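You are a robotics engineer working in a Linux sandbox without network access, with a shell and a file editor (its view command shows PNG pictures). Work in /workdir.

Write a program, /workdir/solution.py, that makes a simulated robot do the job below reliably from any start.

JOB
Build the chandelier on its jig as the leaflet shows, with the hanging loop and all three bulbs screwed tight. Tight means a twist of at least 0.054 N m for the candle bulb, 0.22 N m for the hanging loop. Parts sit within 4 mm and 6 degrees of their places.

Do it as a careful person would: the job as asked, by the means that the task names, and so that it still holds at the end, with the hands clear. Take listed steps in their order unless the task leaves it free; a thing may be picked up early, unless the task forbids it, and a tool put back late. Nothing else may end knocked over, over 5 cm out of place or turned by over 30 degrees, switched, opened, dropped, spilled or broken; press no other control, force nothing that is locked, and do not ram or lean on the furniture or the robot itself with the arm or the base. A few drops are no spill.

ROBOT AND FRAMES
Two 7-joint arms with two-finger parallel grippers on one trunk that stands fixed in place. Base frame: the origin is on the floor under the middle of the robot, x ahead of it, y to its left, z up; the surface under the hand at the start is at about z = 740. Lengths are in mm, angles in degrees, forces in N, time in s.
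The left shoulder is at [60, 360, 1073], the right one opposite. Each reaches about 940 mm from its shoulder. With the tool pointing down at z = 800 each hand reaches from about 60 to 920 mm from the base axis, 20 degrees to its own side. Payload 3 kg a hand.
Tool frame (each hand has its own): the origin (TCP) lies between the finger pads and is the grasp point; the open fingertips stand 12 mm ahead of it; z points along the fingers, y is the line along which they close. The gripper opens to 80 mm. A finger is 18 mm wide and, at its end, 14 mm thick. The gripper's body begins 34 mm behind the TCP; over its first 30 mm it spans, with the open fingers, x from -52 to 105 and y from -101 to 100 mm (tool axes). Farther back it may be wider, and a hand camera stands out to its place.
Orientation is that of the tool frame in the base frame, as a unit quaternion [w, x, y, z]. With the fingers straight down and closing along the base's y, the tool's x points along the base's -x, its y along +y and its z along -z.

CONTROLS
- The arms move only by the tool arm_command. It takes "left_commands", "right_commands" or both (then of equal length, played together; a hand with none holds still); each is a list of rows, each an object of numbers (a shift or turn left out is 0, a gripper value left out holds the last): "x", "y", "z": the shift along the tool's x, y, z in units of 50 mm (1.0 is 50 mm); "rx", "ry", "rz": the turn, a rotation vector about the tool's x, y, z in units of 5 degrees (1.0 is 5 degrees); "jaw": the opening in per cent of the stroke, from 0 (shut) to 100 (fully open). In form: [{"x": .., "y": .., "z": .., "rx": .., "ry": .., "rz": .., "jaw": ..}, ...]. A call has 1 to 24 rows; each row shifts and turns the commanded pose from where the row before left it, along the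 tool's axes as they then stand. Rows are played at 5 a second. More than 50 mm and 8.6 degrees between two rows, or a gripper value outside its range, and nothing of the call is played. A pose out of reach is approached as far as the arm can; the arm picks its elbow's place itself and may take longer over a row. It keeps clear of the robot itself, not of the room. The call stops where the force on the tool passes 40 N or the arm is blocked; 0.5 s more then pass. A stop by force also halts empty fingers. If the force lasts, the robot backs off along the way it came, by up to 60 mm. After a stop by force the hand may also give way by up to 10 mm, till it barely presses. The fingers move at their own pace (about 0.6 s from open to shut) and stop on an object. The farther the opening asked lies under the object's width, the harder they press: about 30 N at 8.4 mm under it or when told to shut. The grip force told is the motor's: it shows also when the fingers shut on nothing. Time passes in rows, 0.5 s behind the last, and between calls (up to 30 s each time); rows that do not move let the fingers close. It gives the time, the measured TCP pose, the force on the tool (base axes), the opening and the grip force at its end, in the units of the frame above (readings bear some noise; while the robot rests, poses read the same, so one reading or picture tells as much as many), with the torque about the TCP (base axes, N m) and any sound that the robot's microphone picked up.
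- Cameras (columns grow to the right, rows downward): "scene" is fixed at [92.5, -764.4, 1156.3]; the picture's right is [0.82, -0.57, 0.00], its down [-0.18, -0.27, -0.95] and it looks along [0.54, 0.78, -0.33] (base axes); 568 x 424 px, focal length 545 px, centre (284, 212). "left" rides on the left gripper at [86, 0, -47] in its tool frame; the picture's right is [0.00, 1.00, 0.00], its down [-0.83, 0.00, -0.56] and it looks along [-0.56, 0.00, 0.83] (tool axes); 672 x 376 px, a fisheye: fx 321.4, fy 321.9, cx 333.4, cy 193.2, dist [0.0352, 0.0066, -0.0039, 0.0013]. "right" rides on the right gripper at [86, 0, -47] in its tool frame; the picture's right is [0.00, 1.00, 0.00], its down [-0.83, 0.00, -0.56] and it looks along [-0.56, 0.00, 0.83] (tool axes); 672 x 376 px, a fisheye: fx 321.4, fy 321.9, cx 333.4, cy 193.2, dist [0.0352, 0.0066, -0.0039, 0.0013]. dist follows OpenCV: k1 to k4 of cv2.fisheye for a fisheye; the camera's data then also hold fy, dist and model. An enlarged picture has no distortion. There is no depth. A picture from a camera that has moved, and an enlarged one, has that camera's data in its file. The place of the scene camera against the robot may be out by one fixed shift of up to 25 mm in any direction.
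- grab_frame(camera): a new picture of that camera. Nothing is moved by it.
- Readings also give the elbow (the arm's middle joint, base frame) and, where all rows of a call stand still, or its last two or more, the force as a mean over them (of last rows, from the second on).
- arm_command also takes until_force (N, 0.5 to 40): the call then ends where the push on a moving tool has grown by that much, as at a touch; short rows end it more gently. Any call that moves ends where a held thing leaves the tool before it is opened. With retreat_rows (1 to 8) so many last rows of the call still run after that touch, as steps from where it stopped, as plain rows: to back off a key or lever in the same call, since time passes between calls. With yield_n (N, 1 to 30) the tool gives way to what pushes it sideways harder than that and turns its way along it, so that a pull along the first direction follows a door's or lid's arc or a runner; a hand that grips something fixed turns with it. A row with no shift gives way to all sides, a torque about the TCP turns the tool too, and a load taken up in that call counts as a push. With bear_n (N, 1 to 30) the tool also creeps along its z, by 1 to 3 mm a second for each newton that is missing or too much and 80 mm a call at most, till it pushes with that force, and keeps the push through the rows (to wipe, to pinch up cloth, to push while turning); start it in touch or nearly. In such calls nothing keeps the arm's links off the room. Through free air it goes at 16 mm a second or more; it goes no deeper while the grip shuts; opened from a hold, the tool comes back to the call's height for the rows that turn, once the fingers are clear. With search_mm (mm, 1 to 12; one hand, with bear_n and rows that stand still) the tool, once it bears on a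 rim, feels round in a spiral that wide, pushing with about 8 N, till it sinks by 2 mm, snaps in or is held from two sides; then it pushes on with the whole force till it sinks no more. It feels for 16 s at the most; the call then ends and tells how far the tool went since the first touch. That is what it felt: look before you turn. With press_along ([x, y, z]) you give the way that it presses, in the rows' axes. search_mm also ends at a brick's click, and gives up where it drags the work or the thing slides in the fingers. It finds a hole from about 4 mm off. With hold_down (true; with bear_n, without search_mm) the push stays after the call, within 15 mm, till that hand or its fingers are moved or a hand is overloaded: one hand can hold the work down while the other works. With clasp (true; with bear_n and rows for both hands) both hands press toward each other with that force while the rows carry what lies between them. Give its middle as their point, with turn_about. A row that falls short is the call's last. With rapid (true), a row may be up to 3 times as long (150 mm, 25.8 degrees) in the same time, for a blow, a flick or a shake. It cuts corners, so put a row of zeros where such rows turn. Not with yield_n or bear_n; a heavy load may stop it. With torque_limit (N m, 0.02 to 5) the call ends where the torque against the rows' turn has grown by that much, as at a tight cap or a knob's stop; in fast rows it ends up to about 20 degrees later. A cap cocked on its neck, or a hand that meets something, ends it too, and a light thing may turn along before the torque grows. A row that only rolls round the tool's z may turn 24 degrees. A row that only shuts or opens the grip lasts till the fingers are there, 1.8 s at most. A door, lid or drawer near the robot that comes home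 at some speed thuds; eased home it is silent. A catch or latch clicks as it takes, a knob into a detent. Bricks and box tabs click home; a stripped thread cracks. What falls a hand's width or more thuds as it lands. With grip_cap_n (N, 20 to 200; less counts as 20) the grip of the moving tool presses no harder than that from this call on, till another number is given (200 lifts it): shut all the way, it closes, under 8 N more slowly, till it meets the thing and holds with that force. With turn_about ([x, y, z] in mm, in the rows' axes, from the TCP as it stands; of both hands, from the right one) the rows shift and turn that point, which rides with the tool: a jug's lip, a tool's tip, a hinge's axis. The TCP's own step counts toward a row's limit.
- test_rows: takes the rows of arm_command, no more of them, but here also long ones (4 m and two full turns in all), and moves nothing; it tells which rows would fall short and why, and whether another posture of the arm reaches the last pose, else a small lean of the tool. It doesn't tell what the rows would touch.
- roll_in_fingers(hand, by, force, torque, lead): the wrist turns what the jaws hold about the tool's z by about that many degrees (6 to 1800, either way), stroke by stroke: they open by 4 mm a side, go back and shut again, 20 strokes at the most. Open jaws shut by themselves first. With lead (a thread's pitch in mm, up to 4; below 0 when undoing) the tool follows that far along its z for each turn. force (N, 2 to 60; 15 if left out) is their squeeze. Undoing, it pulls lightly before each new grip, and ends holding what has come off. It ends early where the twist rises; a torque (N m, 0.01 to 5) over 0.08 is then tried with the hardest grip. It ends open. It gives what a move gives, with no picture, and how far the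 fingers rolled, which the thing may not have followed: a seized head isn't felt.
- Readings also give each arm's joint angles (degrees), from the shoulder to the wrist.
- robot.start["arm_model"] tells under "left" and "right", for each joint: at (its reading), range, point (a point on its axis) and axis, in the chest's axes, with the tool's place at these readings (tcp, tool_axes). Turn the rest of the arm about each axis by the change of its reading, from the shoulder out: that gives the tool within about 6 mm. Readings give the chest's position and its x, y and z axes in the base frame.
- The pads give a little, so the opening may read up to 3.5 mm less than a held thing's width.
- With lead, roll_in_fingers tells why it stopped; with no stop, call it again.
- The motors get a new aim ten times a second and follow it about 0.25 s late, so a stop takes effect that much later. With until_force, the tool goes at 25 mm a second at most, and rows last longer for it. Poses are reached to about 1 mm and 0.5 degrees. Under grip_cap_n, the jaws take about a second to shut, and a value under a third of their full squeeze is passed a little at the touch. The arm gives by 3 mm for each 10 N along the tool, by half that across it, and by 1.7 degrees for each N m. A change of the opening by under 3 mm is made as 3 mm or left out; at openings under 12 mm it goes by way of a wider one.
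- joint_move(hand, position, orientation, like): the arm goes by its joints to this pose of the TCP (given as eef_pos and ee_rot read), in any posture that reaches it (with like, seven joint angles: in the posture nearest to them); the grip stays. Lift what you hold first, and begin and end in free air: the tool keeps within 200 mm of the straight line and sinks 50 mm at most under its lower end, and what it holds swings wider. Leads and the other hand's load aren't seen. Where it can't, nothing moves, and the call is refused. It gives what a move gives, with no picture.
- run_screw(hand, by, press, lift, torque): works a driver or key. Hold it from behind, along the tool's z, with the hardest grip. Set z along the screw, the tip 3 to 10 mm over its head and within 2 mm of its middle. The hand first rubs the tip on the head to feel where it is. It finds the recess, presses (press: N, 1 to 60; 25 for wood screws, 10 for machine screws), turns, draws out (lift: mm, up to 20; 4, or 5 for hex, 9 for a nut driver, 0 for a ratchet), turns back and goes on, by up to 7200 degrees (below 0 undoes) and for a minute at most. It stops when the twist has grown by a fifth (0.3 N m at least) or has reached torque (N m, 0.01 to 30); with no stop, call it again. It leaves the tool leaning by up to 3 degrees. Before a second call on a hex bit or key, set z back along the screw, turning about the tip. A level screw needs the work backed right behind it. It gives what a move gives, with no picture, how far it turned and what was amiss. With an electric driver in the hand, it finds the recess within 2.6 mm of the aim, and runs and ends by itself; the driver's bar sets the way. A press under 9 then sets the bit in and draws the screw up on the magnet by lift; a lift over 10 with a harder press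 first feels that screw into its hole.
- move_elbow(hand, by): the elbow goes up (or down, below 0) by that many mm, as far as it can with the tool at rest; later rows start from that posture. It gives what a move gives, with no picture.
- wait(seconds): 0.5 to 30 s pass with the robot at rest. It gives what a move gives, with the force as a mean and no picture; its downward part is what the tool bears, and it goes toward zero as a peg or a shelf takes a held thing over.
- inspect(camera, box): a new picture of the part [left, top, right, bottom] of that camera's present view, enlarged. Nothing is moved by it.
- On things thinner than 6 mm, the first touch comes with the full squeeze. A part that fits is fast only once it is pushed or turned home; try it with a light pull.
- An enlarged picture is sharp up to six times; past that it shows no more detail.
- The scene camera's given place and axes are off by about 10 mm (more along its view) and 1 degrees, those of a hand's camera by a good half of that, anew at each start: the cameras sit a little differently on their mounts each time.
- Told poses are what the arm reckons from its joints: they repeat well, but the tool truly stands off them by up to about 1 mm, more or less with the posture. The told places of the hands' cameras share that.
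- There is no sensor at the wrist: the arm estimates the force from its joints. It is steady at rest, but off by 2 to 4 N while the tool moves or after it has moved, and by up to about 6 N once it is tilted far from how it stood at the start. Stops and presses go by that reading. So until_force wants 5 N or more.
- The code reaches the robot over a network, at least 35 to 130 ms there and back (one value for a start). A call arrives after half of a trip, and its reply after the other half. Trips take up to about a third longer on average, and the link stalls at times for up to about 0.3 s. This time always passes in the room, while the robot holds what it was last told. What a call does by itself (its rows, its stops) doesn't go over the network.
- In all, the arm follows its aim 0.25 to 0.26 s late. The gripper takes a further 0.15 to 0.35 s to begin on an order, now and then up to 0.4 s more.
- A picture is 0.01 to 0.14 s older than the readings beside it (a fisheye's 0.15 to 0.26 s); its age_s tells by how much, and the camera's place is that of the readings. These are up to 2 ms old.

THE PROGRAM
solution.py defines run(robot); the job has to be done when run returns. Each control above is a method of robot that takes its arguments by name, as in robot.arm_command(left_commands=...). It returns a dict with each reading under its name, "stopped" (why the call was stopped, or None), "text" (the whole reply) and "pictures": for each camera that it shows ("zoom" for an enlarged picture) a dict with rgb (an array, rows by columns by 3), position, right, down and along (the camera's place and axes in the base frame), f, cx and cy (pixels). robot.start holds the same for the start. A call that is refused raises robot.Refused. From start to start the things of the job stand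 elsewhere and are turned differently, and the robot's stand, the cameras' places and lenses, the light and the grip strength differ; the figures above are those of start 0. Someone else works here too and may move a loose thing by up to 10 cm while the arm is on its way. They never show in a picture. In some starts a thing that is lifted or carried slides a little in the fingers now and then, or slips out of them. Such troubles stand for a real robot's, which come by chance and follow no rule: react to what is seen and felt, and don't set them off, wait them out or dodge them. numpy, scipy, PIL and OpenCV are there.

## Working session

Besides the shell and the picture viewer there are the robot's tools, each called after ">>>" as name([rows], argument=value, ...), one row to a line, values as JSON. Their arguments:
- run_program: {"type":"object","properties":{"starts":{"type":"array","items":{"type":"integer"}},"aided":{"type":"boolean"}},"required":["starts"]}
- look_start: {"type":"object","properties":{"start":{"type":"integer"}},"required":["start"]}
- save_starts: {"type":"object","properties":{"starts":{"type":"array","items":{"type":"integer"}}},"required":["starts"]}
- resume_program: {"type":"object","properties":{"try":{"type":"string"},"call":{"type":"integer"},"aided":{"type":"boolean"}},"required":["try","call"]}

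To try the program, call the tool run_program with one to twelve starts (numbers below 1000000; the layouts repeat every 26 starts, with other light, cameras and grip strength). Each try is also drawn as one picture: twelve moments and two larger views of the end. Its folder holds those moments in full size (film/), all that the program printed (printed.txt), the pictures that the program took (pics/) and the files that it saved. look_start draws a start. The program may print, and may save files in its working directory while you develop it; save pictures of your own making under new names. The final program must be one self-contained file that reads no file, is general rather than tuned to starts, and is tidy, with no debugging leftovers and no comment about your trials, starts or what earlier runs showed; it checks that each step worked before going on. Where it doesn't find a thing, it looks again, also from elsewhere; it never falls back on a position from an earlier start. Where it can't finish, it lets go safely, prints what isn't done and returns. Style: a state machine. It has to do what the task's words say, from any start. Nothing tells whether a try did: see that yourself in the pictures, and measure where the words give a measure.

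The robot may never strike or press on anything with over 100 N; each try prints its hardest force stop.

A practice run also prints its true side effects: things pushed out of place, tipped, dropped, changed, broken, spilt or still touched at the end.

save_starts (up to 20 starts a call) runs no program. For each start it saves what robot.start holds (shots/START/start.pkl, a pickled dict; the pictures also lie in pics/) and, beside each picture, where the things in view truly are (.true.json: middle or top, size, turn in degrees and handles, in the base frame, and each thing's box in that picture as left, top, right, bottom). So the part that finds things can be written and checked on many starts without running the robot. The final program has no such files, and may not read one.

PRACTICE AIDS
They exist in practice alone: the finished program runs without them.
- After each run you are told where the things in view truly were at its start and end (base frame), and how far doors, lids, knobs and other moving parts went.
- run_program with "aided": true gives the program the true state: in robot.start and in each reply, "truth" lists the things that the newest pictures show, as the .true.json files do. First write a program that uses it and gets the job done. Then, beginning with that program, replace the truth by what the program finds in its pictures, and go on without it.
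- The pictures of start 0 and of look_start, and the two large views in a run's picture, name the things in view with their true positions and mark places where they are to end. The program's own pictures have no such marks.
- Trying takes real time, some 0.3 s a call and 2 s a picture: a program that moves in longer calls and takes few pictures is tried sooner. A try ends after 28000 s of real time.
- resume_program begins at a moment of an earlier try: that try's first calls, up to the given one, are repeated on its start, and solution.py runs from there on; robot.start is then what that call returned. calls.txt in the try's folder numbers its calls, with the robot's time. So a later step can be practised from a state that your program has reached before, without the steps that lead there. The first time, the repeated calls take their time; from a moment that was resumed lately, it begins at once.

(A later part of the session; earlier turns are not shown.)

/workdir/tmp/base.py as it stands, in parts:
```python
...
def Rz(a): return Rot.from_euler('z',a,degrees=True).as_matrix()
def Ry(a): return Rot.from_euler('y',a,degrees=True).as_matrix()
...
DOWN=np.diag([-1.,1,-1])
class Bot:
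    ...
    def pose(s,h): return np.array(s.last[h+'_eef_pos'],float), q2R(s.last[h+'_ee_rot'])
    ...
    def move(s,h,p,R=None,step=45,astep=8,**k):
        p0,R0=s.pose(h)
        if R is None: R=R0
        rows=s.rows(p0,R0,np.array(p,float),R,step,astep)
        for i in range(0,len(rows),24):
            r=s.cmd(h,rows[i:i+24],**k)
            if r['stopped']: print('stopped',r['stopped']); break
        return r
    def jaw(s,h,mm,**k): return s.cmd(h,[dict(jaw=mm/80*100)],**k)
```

View /workdir/runs/004_start0/film.png

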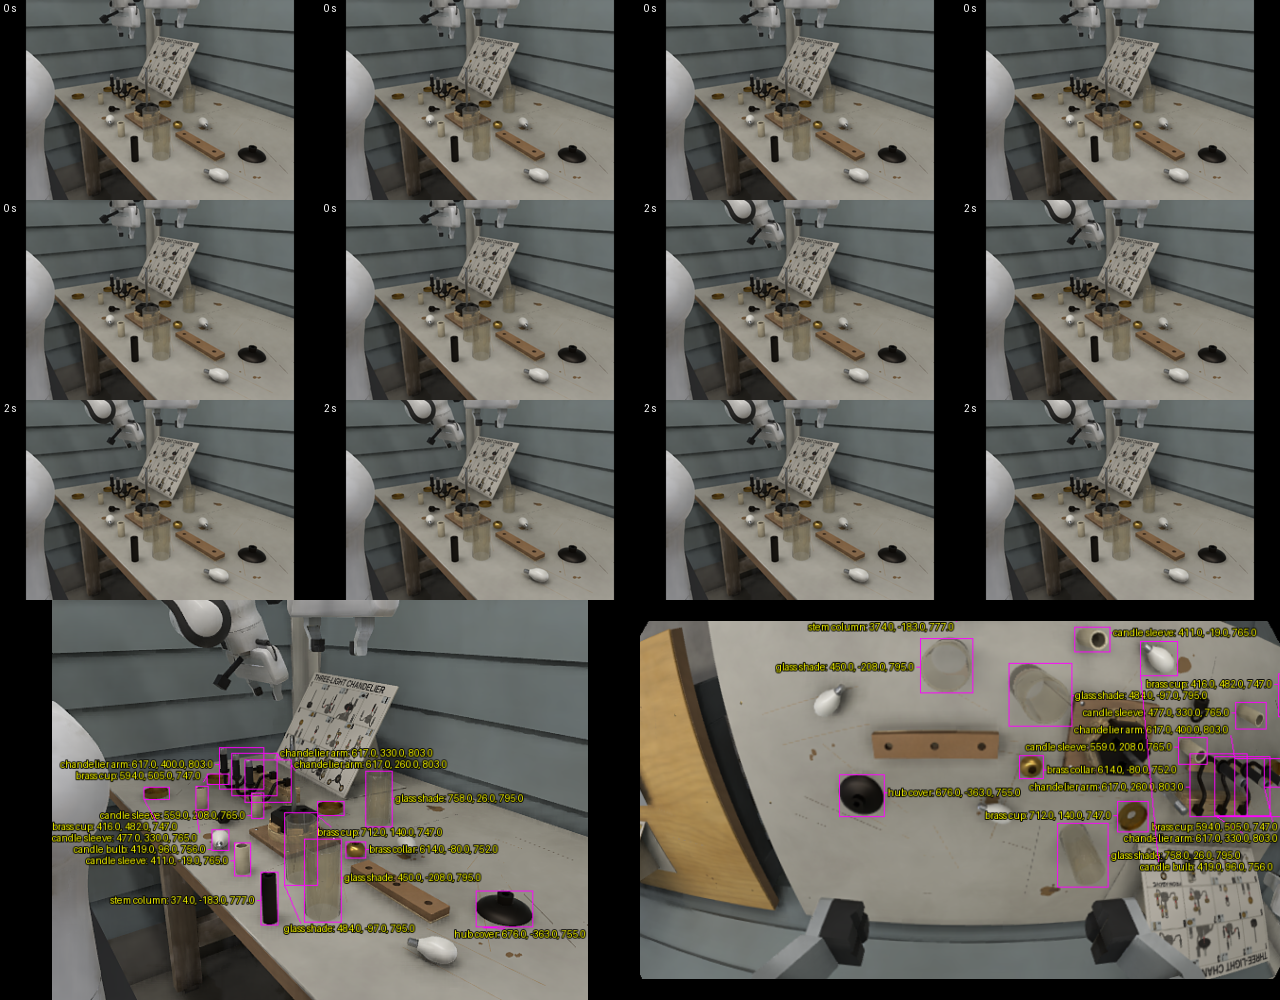

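```bash
cd /workdir; cat >> tmp/base.py <<'E'
CAM_T=np.array([86.,0,-47])
CAM_R=np.array([[0,1,0],[-0.8275,0,-0.5614],[-0.5614,0,0.8275]]).T
def fish(P,pos,Rc):
    c=Rc.T@(np.array(P,float)-pos)
    r=math.hypot(c[0],c[1]); th=math.atan2(r,c[2])
    k=[0.0352, 0.0066, -0.0039, 0.0013]
    td=th*(1+k[0]*th**2+k[1]*th**4+k[2]*th**6+k[3]*th**8)
    return 333.4+321.4*td*c[0]/r, 193.2+321.9*td*c[1]/r, np.linalg.norm(c)
def zoom(b,h,P,size,name=None,flip=False):
    p,R=b.pose(h)
    u,v,d=fish(P,p+R@CAM_T,R@CAM_R)
    w=size/d*321/2
    box=[int(max(0,u-w)),int(max(0,v-w)),int(min(672,u+w)),int(min(376,v+w))]
    try:
        r=b.r.inspect(camera=h,box=box)
    except b.r.Refused as e:
        print('refused',name,box,e); return
    z=r['pictures']['zoom']
    print(name,box,r['text'],z['rgb'].shape,z['f'],z['cx'],z['cy'],z['along'])
    if name:
        im=z['rgb'][:,:,::-1]
        if flip: im=im[::-1,::-1]
        cv2.imwrite(name+'.png',im)
        pickle.dump(z,open(name+'.pkl','wb'))
    return z
E
cat tmp/base.py > solution.py; cat >> solution.py <<'E'
def run(robot):
    b=Bot(robot)
    r=b.move('left',[620,290,1000],DOWN@Ry(-15))
    for i,(u,v) in enumerate([(300,165),(440,175),(510,180),(290,250),(375,250),(450,250),(520,250),(285,330),(370,330)]):
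        z=robot.inspect(camera='left',box=[u-55,v-45,u+55,v+45])['pictures']['zoom']['rgb']
        cv2.imwrite(f'leafa{i}.png',z[::-1,::-1,::-1])
    r=b.move('left',[600,330,1090],DOWN@Ry(-35))
    robot.grab_frame(camera='left')
    for i,(u,v) in enumerate([(290,200),(400,200),(290,130),(400,130)]):
        z=robot.inspect(camera='left',box=[u-70,v-55,u+70,v+55])['pictures']['zoom']['rgb']
        cv2.imwrite(f'leafb{i}.png',z[::-1,::-1,::-1])
    r=b.move('left',[560,330,1000],DOWN)
    zoom(b,'left',[617,330,800],220,'arms_top')
    r=b.move('left',[400,330,900],DOWN@Ry(-20))
    zoom(b,'left',[617,330,800],220,'arms_front',True)
    r=b.move('left',[480,450,950],DOWN)
    r=b.move('left',[600,520,900],Rz(-90)@DOWN@Ry(-30))
    zoom(b,'left',[617,400,800],180,'arms_side',True)
    r=b.move('left',[500,450,1050],DOWN)
    r=b.move('right',[560,40,1020],DOWN)
    robot.grab_frame(camera='right')
    zoom(b,'right',[570,50,790],170,'hub_top')
    zoom(b,'right',[614,-80,750],80,'collar_top')
    r=b.move('right',[480,140,950],DOWN)
    robot.grab_frame(camera='right')
    zoom(b,'right',[419,96,756],100,'bulb_top')
    zoom(b,'right',[500,190,750],120,'loop_top')
    zoom(b,'right',[559,208,770],80,'sleeve_top')
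    zoom(b,'right',[712,140,750],100,'cup_top')
    zoom(b,'right',[570,50,850],260,'hub_side',True)
    r=b.move('right',[480,-200,1000],DOWN)
    robot.grab_frame(camera='right')
    zoom(b,'right',[450,-208,800],140,'shade_top')
    zoom(b,'right',[580,-220,750],220,'strip_top')
    zoom(b,'right',[676,-363,750],120,'cover_top',True)
E
```

```text
(no output)
```

>>> run_program(starts=[0], aided=true)

```text
start 0: the program ran to its end; ended at 25 s after 40 calls; force stops 0; side effects: none; picture: runs/005_start0/film.png
truly, at the start (base frame, mm): chandelier arm middle [617.0, 260.0, 803.0], turned -180.0 degrees; brass cup middle [712.0, 140.0, 747.0], turned 62.0 degrees; candle sleeve middle [559.0, 208.0, 765.0], turned 173.0 degrees; glass shade middle [758.0, 26.0, 795.0], turned 4.0 degrees; chandelier arm middle [617.0, 330.0, 803.0], turned -180.0 degrees; brass cup middle [594.0, 505.0, 747.0], turned -76.0 degrees; candle sleeve middle [411.0, -19.0, 765.0], turned 6.0 degrees; glass shade middle [484.0, -97.0, 795.0], turned -119.0 degrees; chandelier arm middle [617.0, 400.0, 803.0], turned -180.0 degrees; brass cup middle [416.0, 482.0, 747.0], turned 149.0 degrees; candle sleeve middle [477.0, 330.0, 765.0], turned 36.0 degrees; glass shade middle [450.0, -208.0, 795.0], turned 84.0 degrees; hub cover middle [676.0, -363.0, 755.0], turned -179.0 degrees; stem column middle [374.0, -183.0, 777.0], turned -20.0 degrees; brass collar middle [614.0, -80.0, 752.0], turned 87.0 degrees; candle bulb middle [419.0, 96.0, 756.0], turned -26.0 degrees
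truly, at the end (base frame, mm): chandelier arm middle [617.0, 260.0, 803.0], turned -180.0 degrees; brass cup middle [712.0, 140.0, 747.0], turned 62.0 degrees; candle sleeve middle [559.0, 208.0, 765.0], turned 173.0 degrees; glass shade middle [758.0, 26.0, 795.0], turned 4.0 degrees; chandelier arm middle [617.0, 330.0, 803.0], turned -180.0 degrees; brass cup middle [594.0, 505.0, 747.0], turned -76.0 degrees; candle sleeve middle [411.0, -19.0, 765.0], turned 6.0 degrees; glass shade middle [484.0, -97.0, 795.0], turned -119.0 degrees; chandelier arm middle [617.0, 400.0, 803.0], turned -180.0 degrees; brass cup middle [416.0, 482.0, 747.0], turned 149.0 degrees; candle sleeve middle [477.0, 330.0, 765.0], turned 36.0 degrees; glass shade middle [450.0, -208.0, 795.0], turned 84.0 degrees; hub cover middle [676.0, -363.0, 755.0], turned -179.0 degrees; stem column middle [374.0, -183.0, 777.0], turned -20.0 degrees; brass collar middle [614.0, -80.0, 752.0], turned 87.0 degrees; candle bulb middle [419.0, 96.0, 756.0], turned -26.0 degrees
arms_top [211, 48, 457, 295] 2.44 times; it has an f, cx and cy of its own (672, 672, 3) 785.8 334.1 399.8 [ 0.5553 -0.0017 -0.8316]
arms_front [226, 175, 438, 376] 2.76 times; it has an f, cx and cy of its own (672, 672, 3) 886.3 340.8 72.3 [ 0.8118  0.0045 -0.5839]
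arms_side [235, 83, 475, 323] 2.52 times; it has an f, cx and cy of its own (672, 672, 3) 810.4 270.1 305.8 [ 2.000e-04 -8.994e-01 -4.373e-01]
hub_top [251, 15, 437, 201] 3.18 times; it has an f, cx and cy of its own (672, 672, 3) 1023.2 295.4 646.2 [ 0.561  -0.     -0.8279]
collar_top [190, 102, 260, 172] 7.80 times; it has an f, cx and cy of its own (672, 672, 3) 2506.8 1237.4 807.4 [ 0.5611 -0.     -0.8278]
bulb_top [207, 0, 337, 99] 4.37 times; it has an f, cx and cy of its own (672, 672, 3) 1405.7 654.3 1046.5 [ 0.5643  0.0032 -0.8255]
loop_top [322, 60, 464, 201] 4.27 times; it has an f, cx and cy of its own (672, 672, 3) 1372.3 51.4 634.1 [ 0.5642  0.0033 -0.8256]
sleeve_top [366, 157, 455, 247] 7.05 times; it has an f, cx and cy of its own (672, 672, 3) 2265.3 -230.9 270.0 [ 0.5642  0.0034 -0.8256]
cup_top [294, 254, 374, 333] 7.70 times; it has an f, cx and cy of its own (672, 672, 3) 2473.9 330.9 -472.1 [ 0.5642  0.0035 -0.8256]
hub_side [41, 109, 381, 376] 1.33 times; it has an f, cx and cy of its own (672, 672, 3) 426.4 601.4 225.0 [ 0.5643  0.0034 -0.8256]
shade_top [231, 0, 408, 159] 3.29 times; it has an f, cx and cy of its own (672, 672, 3) 1057.8 391.1 761.2 [ 0.5623  0.0059 -0.8269]
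strip_top [211, 79, 412, 280] 3.10 times; it has an f, cx and cy of its own (672, 672, 3) 996.1 413.3 384.4 [ 0.5621  0.0055 -0.8271]
cover_top [163, 199, 250, 286] 6.32 times; it has an f, cx and cy of its own (672, 672, 3) 2032.6 1210.4 -12.0 [ 0.562   0.0053 -0.8272]
```

```bash
cd /workdir; cat > tmp/m.py <<'E'
import sys,cv2,numpy as np
out,cols,sz=sys.argv[1],int(sys.argv[2]),int(sys.argv[3])
ims=[cv2.imread(f) for f in sys.argv[4:]]
ims=[cv2.resize(i,(sz,int(sz*i.shape[0]/i.shape[1])),interpolation=cv2.INTER_AREA) for i in ims]
h=max(i.shape[0] for i in ims); w=sz
rows=(len(ims)+cols-1)//cols
M=np.zeros((rows*h,cols*w,3),np.uint8)
for k,i in enumerate(ims): M[k//cols*h:k//cols*h+i.shape[0],k%cols*w:k%cols*w+i.shape[1]]=i
cv2.imwrite(out,M)
E
ls runs/005_start0; cd runs/005_start0; python3 ../../tmp/m.py ../../tmp/a.png 2 672 leafb{3,2,1,0}.png
```

```text
arms_front.pkl
arms_front.png
arms_side.pkl
arms_side.png
arms_top.pkl
arms_top.png
bulb_top.pkl
bulb_top.png
calls.txt
collar_top.pkl
collar_top.png
cover_top.pkl
cover_top.png
cup_top.pkl
cup_top.png
film
film.png
hub_side.pkl
hub_side.png
hub_top.pkl
hub_top.png
leafa0.png
leafa1.png
leafa2.png
leafa3.png
leafa4.png
leafa5.png
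leafa6.png
leafa7.png
leafa8.png
leafb0.png
leafb1.png
leafb2.png
leafb3.png
loop_top.pkl
loop_top.png
pics
printed.txt
shade_top.pkl
shade_top.png
sleeve_top.pkl
sleeve_top.png
solution.py
strip_top.pkl
strip_top.png
```

View /workdir/tmp/a.png

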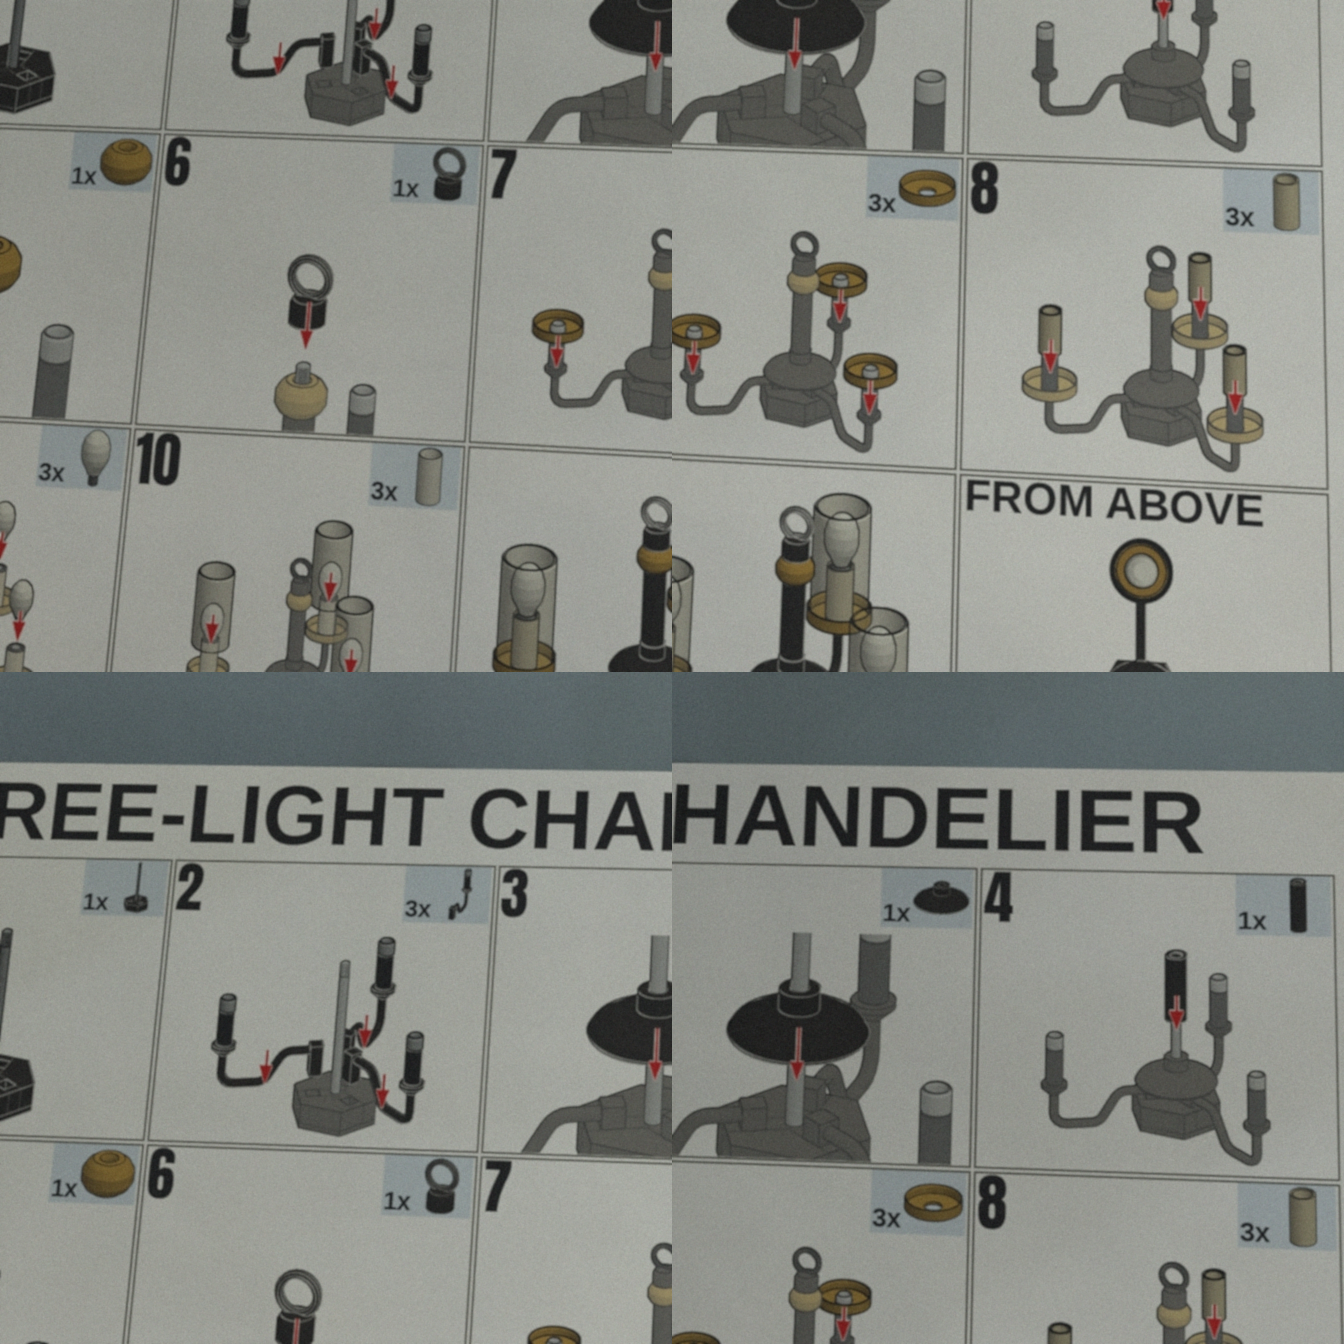

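```bash
cd /workdir/runs/005_start0; python3 ../../tmp/m.py ../../tmp/a.png 2 672 arms_top.png arms_front.png arms_side.png hub_top.png;  python3 ../../tmp/m.py ../../tmp/b.png 3 500 hub_side.png collar_top.png bulb_top.png loop_top.png sleeve_top.png cup_top.png shade_top.png strip_top.png cover_top.png; python3 ../../tmp/m.py ../../tmp/c.png 3 500 leafa?.png
```

```text
(no output)
```

View /workdir/tmp/a.png

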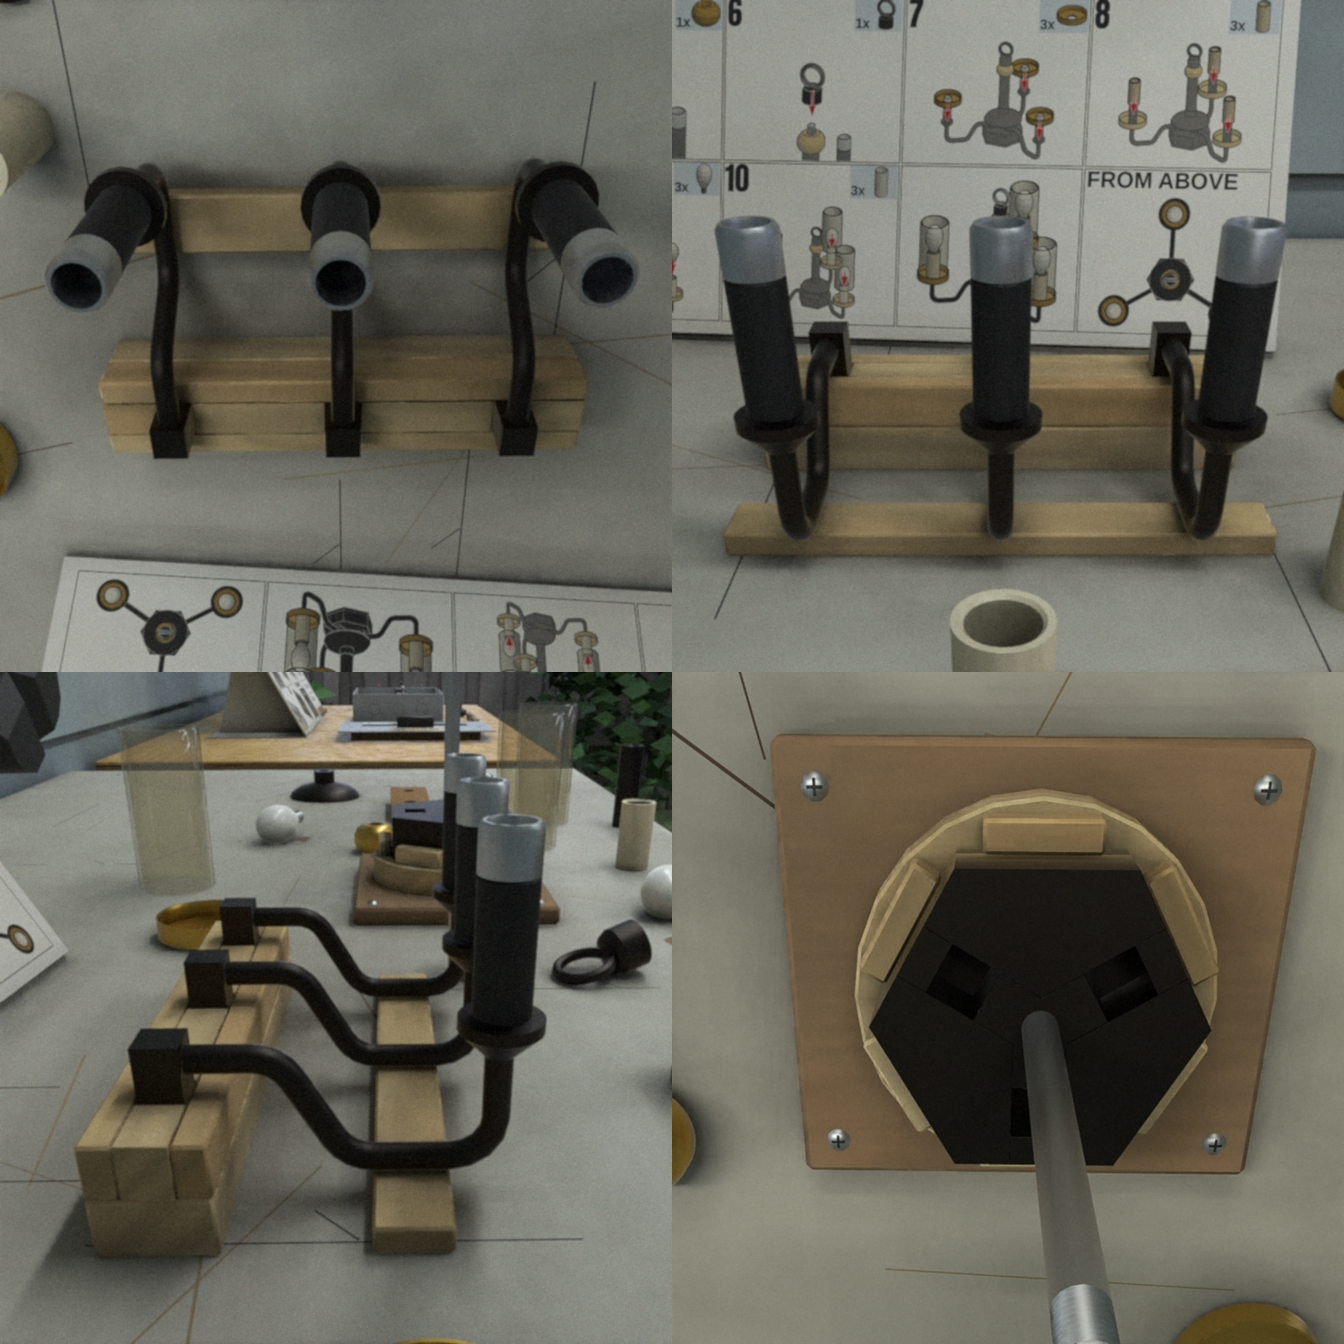

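View /workdir/tmp/b.png

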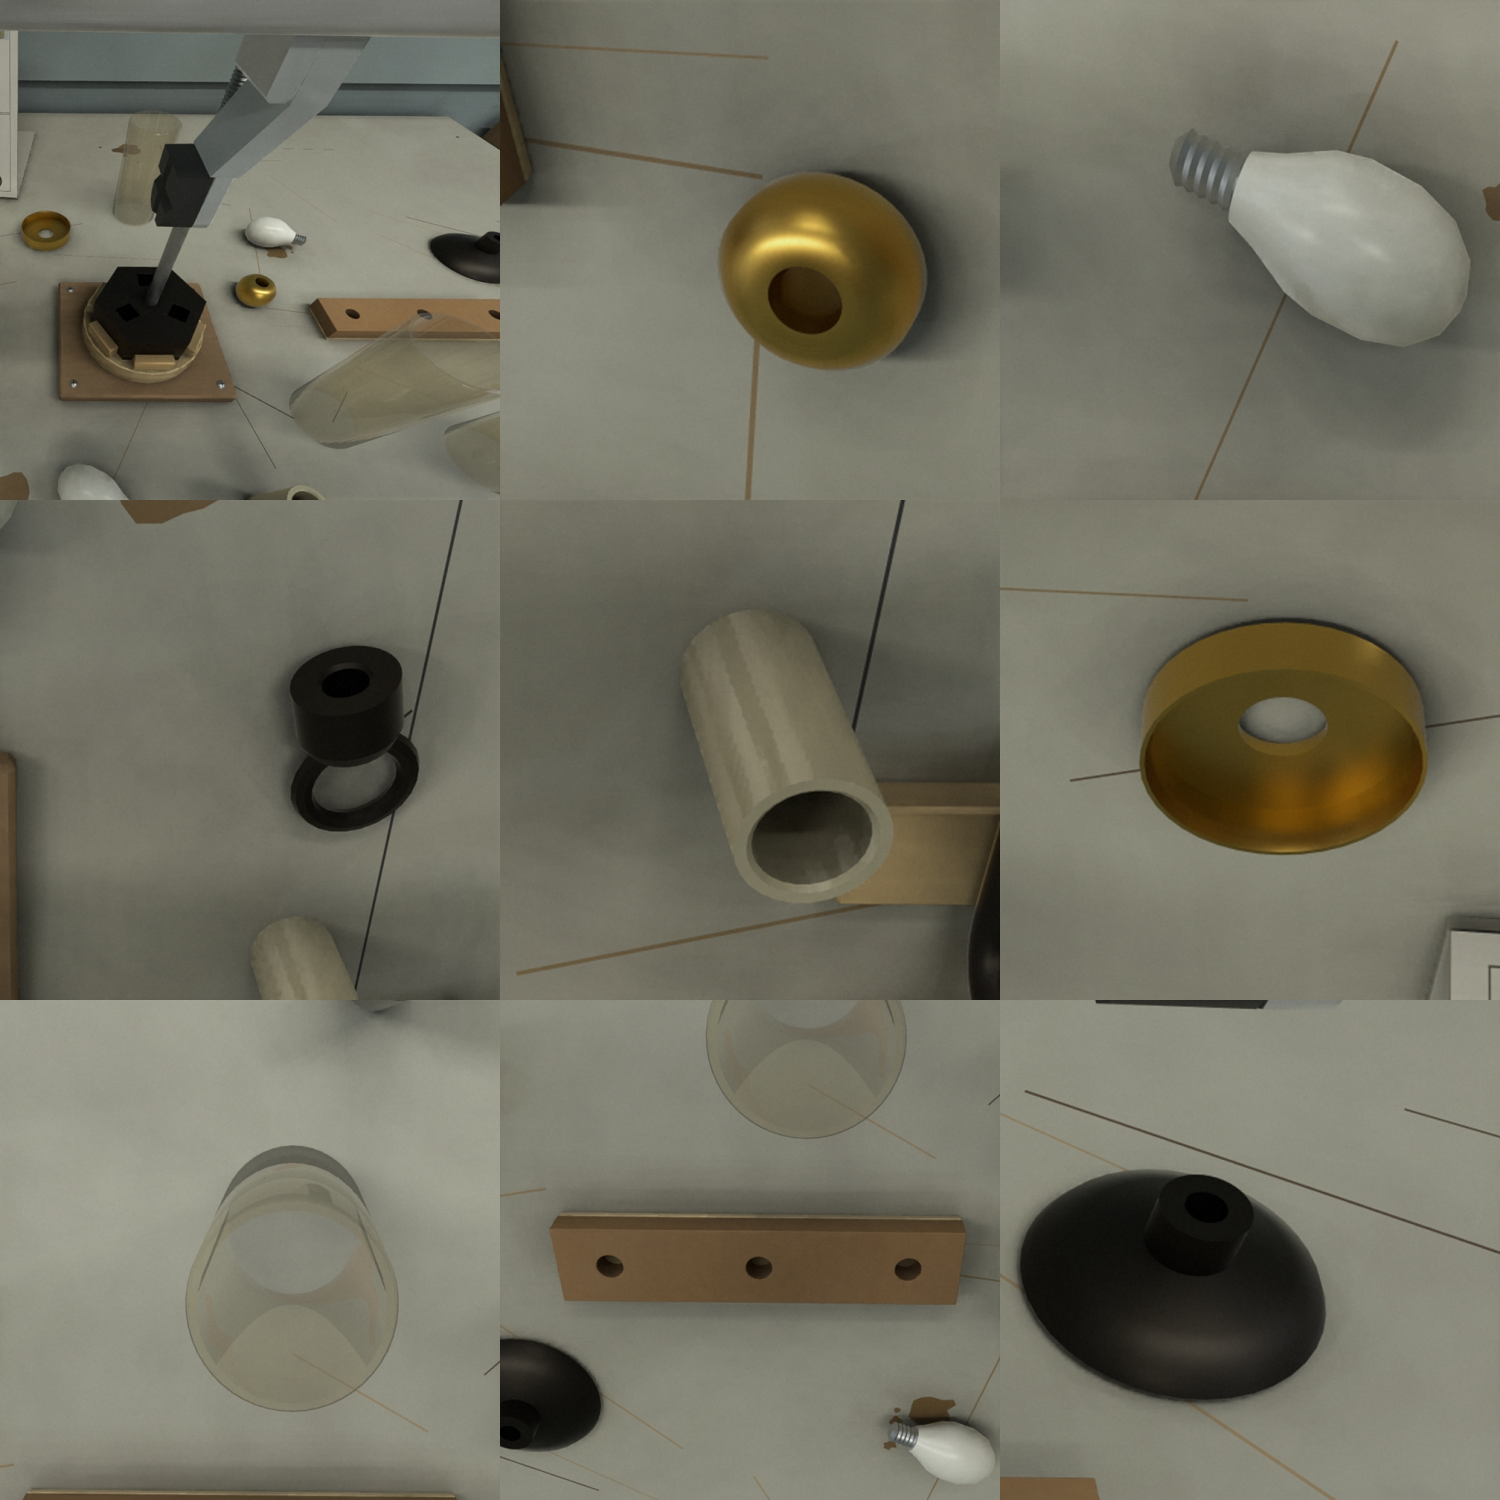

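View /workdir/tmp/c.png

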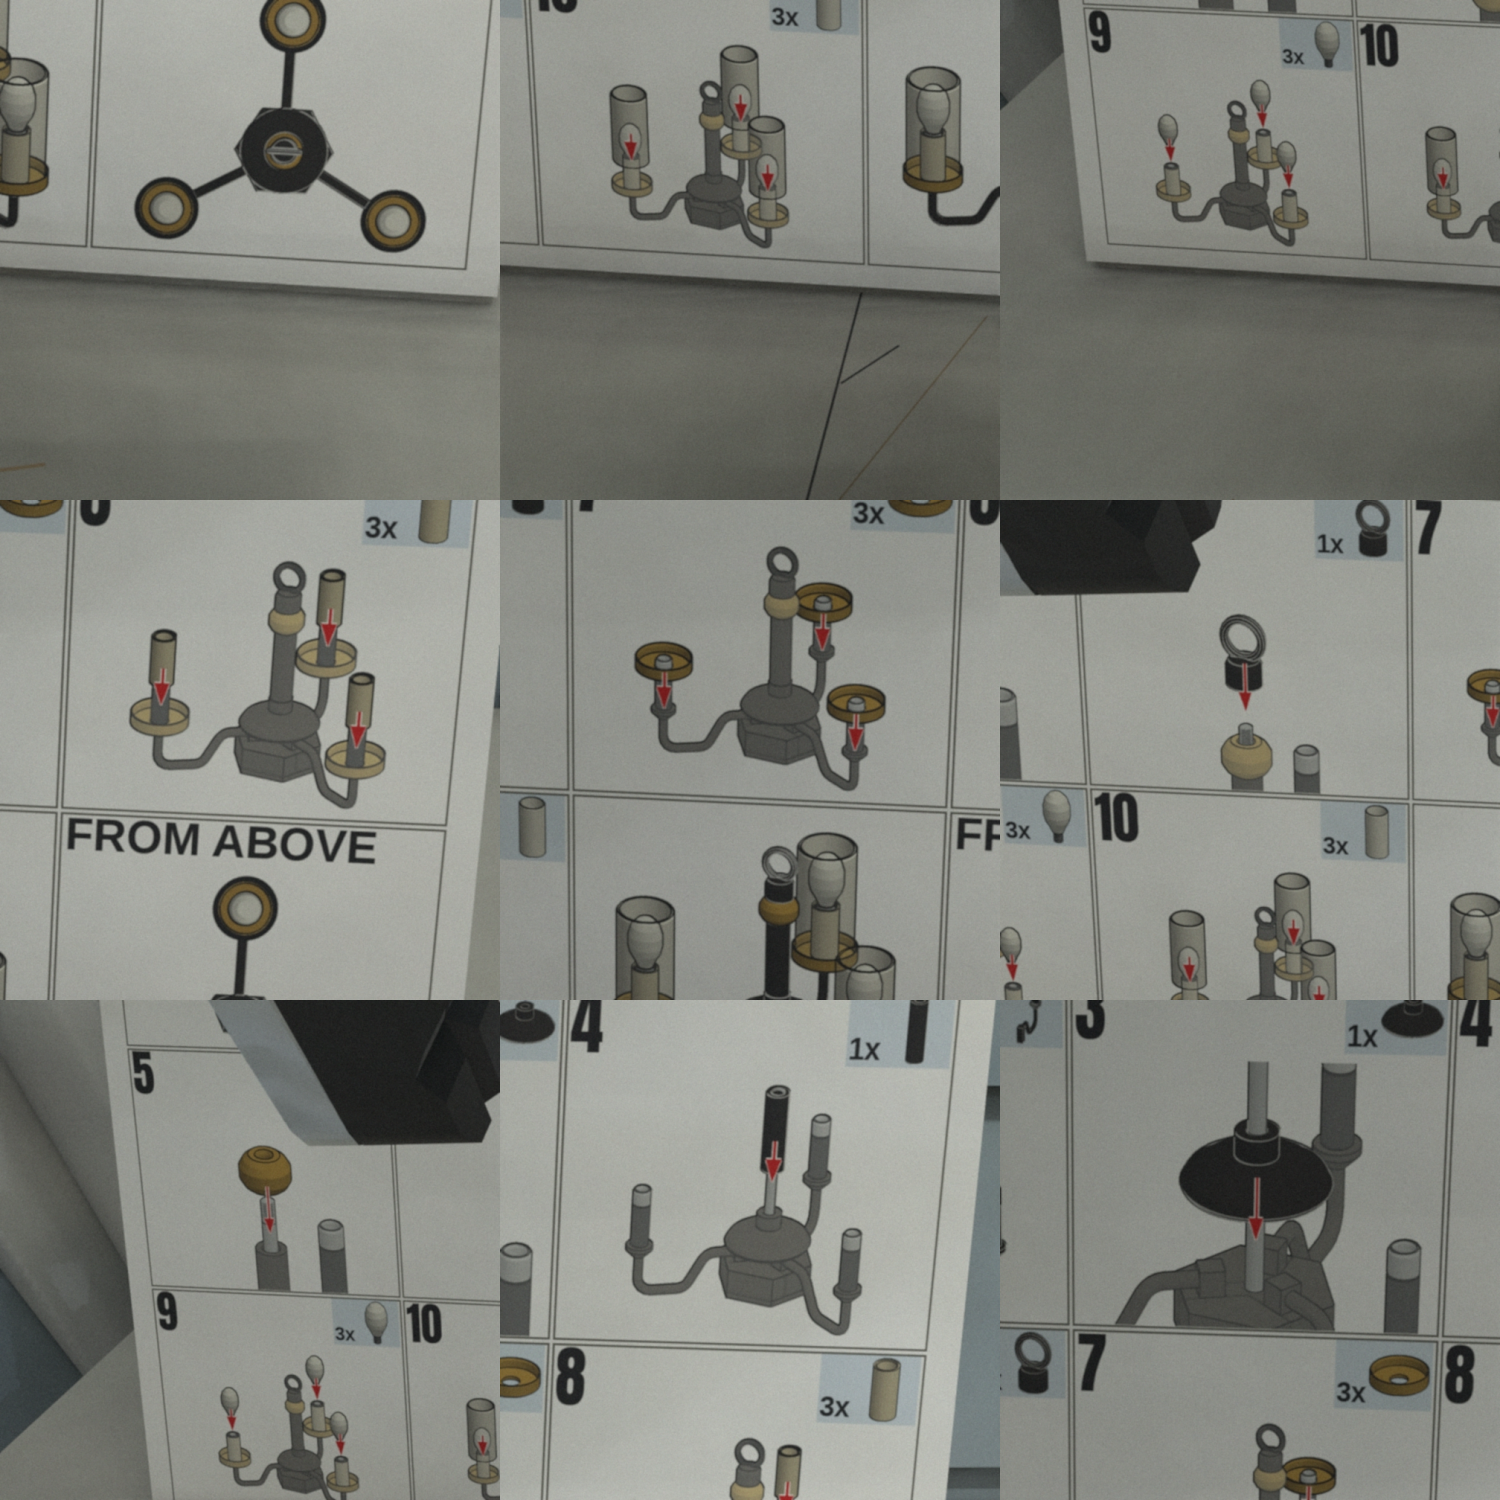

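```bash
cd /workdir; cat > tmp/stats.py <<'E'
import json,pickle,numpy as np,collections
D=collections.defaultdict(list)
for i in range(26):
    t=json.load(open(f'shots/{i}/pics/000_scene.true.json'))['things']
    s=pickle.load(open(f'shots/{i}/start.pkl','rb'))
    names=collections.Counter(x['name'] for x in t)
    arms=[x for x in t if x['name']=='chandelier arm']
    print(i,len(t),[ (a['centre'],a['yaw']) for a in arms][1:2], s['pictures']['left']['f'],s['pictures']['right']['f'],s['pictures']['left']['rgb'].shape, {k for k in names if k in('hanging loop','hub')}, set(x['foot_top_z'][0] for x in t), s['chest position'])
    c=np.array(arms[1]['centre'])
    for x in t: D[x['name']].append(x['centre']+[x['tilt']]+x['size']+list(np.array(x['centre'])-c)[:2])
np.set_printoptions(suppress=True,linewidth=200)
for k,v in D.items():
    v=np.array(v); print(k,len(v),v.min(0),v.max(0))
E
python3 tmp/stats.py; python3 -c "import torch" ; pip list 2>/dev/null | head -50; which gcc g++ cc
```

```text
0 16 [([617.0, 330.0, 803.0], -180.0)] 321.4 321.4 (376, 672, 3) set() {733.0, 748.0, 740.0} [-0.0, -0.1, 1072.9]
1 16 [([567.0, 180.0, 803.0], -180.0)] 321.4 321.4 (376, 672, 3) set() {731.0, 748.0, 740.0} [-0.1, 0.1, 1073.0]
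2 16 [([617.0, 230.0, 803.0], -180.0)] 321.4 321.4 (376, 672, 3) set() {731.0, 748.0, 740.0} [0.1, -0.0, 1073.1]
3 16 [([717.0, 330.0, 803.0], -180.0)] 321.4 321.4 (376, 672, 3) set() {731.0, 748.0, 740.0} [0.1, -0.1, 1072.9]
4 16 [([667.0, 330.0, 803.0], -180.0)] 321.4 321.4 (376, 672, 3) set() {730.0, 748.0, 740.0} [-0.1, 0.1, 1073.1]
5 16 [([717.0, 280.0, 803.0], -180.0)] 321.4 321.4 (376, 672, 3) set() {730.0, 748.0, 740.0} [0.0, -0.1, 1073.2]
6 16 [([667.0, 280.0, 803.0], -180.0)] 321.4 321.4 (376, 672, 3) set() {730.0, 748.0, 740.0} [0.0, -0.2, 1073.1]
7 16 [([567.0, 180.0, 803.0], -180.0)] 321.4 321.4 (376, 672, 3) set() {730.0, 748.0, 740.0} [0.0, -0.1, 1073.2]
8 16 [([667.0, 380.0, 803.0], -180.0)] 321.4 321.4 (376, 672, 3) set() {730.0, 748.0, 740.0} [0.0, 0.2, 1073.0]
9 16 [([667.0, 380.0, 803.0], -180.0)] 321.4 321.4 (376, 672, 3) set() {730.0, 748.0, 740.0} [0.1, -0.1, 1073.2]
10 16 [([767.0, 380.0, 803.0], -180.0)] 321.4 321.4 (376, 672, 3) set() {730.0, 748.0, 740.0} [-0.1, 0.1, 1073.0]
11 16 [([567.0, 180.0, 803.0], -180.0)] 321.4 321.4 (376, 672, 3) set() {733.0, 748.0, 740.0} [-0.0, -0.0, 1072.9]
12 16 [([567.0, 230.0, 803.0], -180.0)] 321.4 321.4 (376, 672, 3) set() {736.0, 748.0, 740.0} [0.0, -0.1, 1072.9]
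13 16 [([567.0, 280.0, 803.0], -180.0)] 321.4 321.4 (376, 672, 3) set() {739.0, 748.0, 740.0} [0.0, 0.0, 1073.0]
14 16 [([617.0, 230.0, 803.0], -180.0)] 321.4 321.4 (376, 672, 3) set() {731.0, 748.0, 740.0} [-0.1, -0.0, 1073.0]
15 16 [([717.0, 230.0, 803.0], -180.0)] 321.4 321.4 (376, 672, 3) set() {731.0, 748.0, 740.0} [0.1, 0.0, 1073.0]
16 16 [([717.0, 230.0, 803.0], -180.0)] 321.4 321.4 (376, 672, 3) set() {730.0, 748.0, 740.0} [-0.1, -0.0, 1073.0]
17 16 [([617.0, 280.0, 803.0], -180.0)] 321.4 321.4 (376, 672, 3) set() {736.0, 748.0, 740.0} [0.0, 0.1, 1072.9]
18 16 [([667.0, 230.0, 803.0], -180.0)] 321.4 321.4 (376, 672, 3) set() {733.0, 748.0, 740.0} [0.0, -0.1, 1072.8]
19 16 [([617.0, 330.0, 803.0], -180.0)] 321.4 321.4 (376, 672, 3) set() {737.0, 748.0, 740.0} [0.1, -0.0, 1073.0]
20 16 [([617.0, 280.0, 803.0], -180.0)] 321.4 321.4 (376, 672, 3) set() {731.0, 748.0, 740.0} [-0.1, -0.0, 1073.0]
21 16 [([517.0, 130.0, 803.0], -180.0)] 321.4 321.4 (376, 672, 3) set() {730.0, 748.0, 740.0} [-0.0, 0.0, 1073.2]
22 16 [([617.0, 380.0, 803.0], -180.0)] 321.4 321.4 (376, 672, 3) set() {730.0, 748.0, 740.0} [0.0, 0.2, 1073.2]
23 16 [([667.0, 280.0, 803.0], -180.0)] 321.4 321.4 (376, 672, 3) set() {730.0, 748.0, 740.0} [0.1, 0.2, 1073.1]
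24 16 [([667.0, 180.0, 803.0], -180.0)] 321.4 321.4 (376, 672, 3) set() {733.0, 748.0, 740.0} [-0.1, -0.1, 1072.9]
25 16 [([617.0, 230.0, 803.0], -180.0)] 321.4 321.4 (376, 672, 3) set() {731.0, 748.0, 740.0} [-0.1, 0.2, 1072.9]
chandelier arm 78 [517.  60. 803.   0. 120.  26. 110.   0. -70.] [767. 450. 803.   0. 120.  26. 110.   0.  70.]
brass cup 78 [ 266.  -86.  747.    0.   60.   60.   14. -251. -357.] [815. 546. 747.   0.  60.  60.  14. 120. 212.]
candle sleeve 78 [ 288. -217.  765.    0.   25.   25.   51. -260. -421.] [847. 580. 765.   0.  25.  25.  51. 143. 200.]
glass shade 78 [ 290. -592.  795.    0.   54.   54.  110. -227. -772.] [ 902.  121.  795.    0.   54.   54.  110.  238. -159.]
hub cover 26 [ 320. -381.  755.    0.   82.   82.   30. -206. -761.] [ 854.   21.  755.    0.   82.   82.   30.  237. -258.]
stem column 26 [ 374. -478.  777.    0.   22.   22.   75. -243. -763.] [ 885.   27.  777.    0.   22.   22.   75.  268. -294.]
brass collar 26 [ 372. -543.  752.    0.   36.   36.   24. -245. -773.] [ 809.   -7.  752.    0.   36.   36.   24.  204. -361.]
candle bulb 26 [ 358. -504.  756.   90.   32.   32.   64. -258. -723.] [ 906.  162.  759.  100.   32.   32.   64.  219. -168.]Traceback (most recent call last):
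  File "<string>", line 1, in <module>
    import torch
ModuleNotFoundError: No module named 'torch'
which: no gcc in (/usr/local/sbin:/usr/local/bin:/usr/sbin:/usr/bin:/sbin:/bin)
which: no g++ in (/usr/local/sbin:/usr/local/bin:/usr/sbin:/usr/bin:/sbin:/bin)
which: no cc in (/usr/local/sbin:/usr/local/bin:/usr/sbin:/usr/bin:/sbin:/bin)
```

```bash
cd /workdir; cat tmp/base.py > solution.py; cat >> solution.py <<'E'
import time
def run(robot):
    b=Bot(robot)
    t=time.time()
    b.move('left',[560,200,1000],DOWN)
    b.move('right',[560,-250,1000],DOWN)
    print(time.time()-t)
    # right looks at left hand from the side
    for i,(p,R) in enumerate([([560,-150,990],Rz(90)@DOWN@Ry(-50))]):
        b.move('right',p,R)
        print(b.last['text'])
        for j,yaw in enumerate([0,-90]):
            b.move('left',[560,200,1000],Rz(yaw)@DOWN)
            t=time.time()
            zoom(b,'right',[560,200,1060],330,f'hand{j}',True)
            print(time.time()-t)
            zoom(b,'right',[560,200,1010],100,f'fing{j}',True)
            print(b.last['left_eef_pos'],b.last['left_ee_rot'],b.last["left joints allow a turn about the tool's z of"])
        b.move('left',[560,200,1000],Rz(0)@DOWN)
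        b.move('left',[560,200,1000],Rz(90)@DOWN)
        print(b.last['text'])
        zoom(b,'right',[560,200,1060],330,f'hand2',True)
        b.move('left',[560,200,1000],Rz(40)@DOWN)
        zoom(b,'right',[560,200,1010],100,f'fing2',True)
        b.move('left',[560,200,1000],Rz(0)@DOWN)
    for w in (80,40,0):
        b.jaw('left',w)
        print(b.last['left_grip_width'],b.last['time'])
        z=robot.inspect(camera='left',box=[150,200,520,376])['pictures']['zoom']
        cv2.imwrite(f'own{w}.png',z['rgb'][:,:,::-1]); pickle.dump(z,open(f'own{w}.pkl','wb'))
    print(robot.test_rows(left_commands=[dict(x=-10)]))
    print(robot.test_rows(left_commands=[dict(x=-1)]))
E
```

```text
(no output)
```

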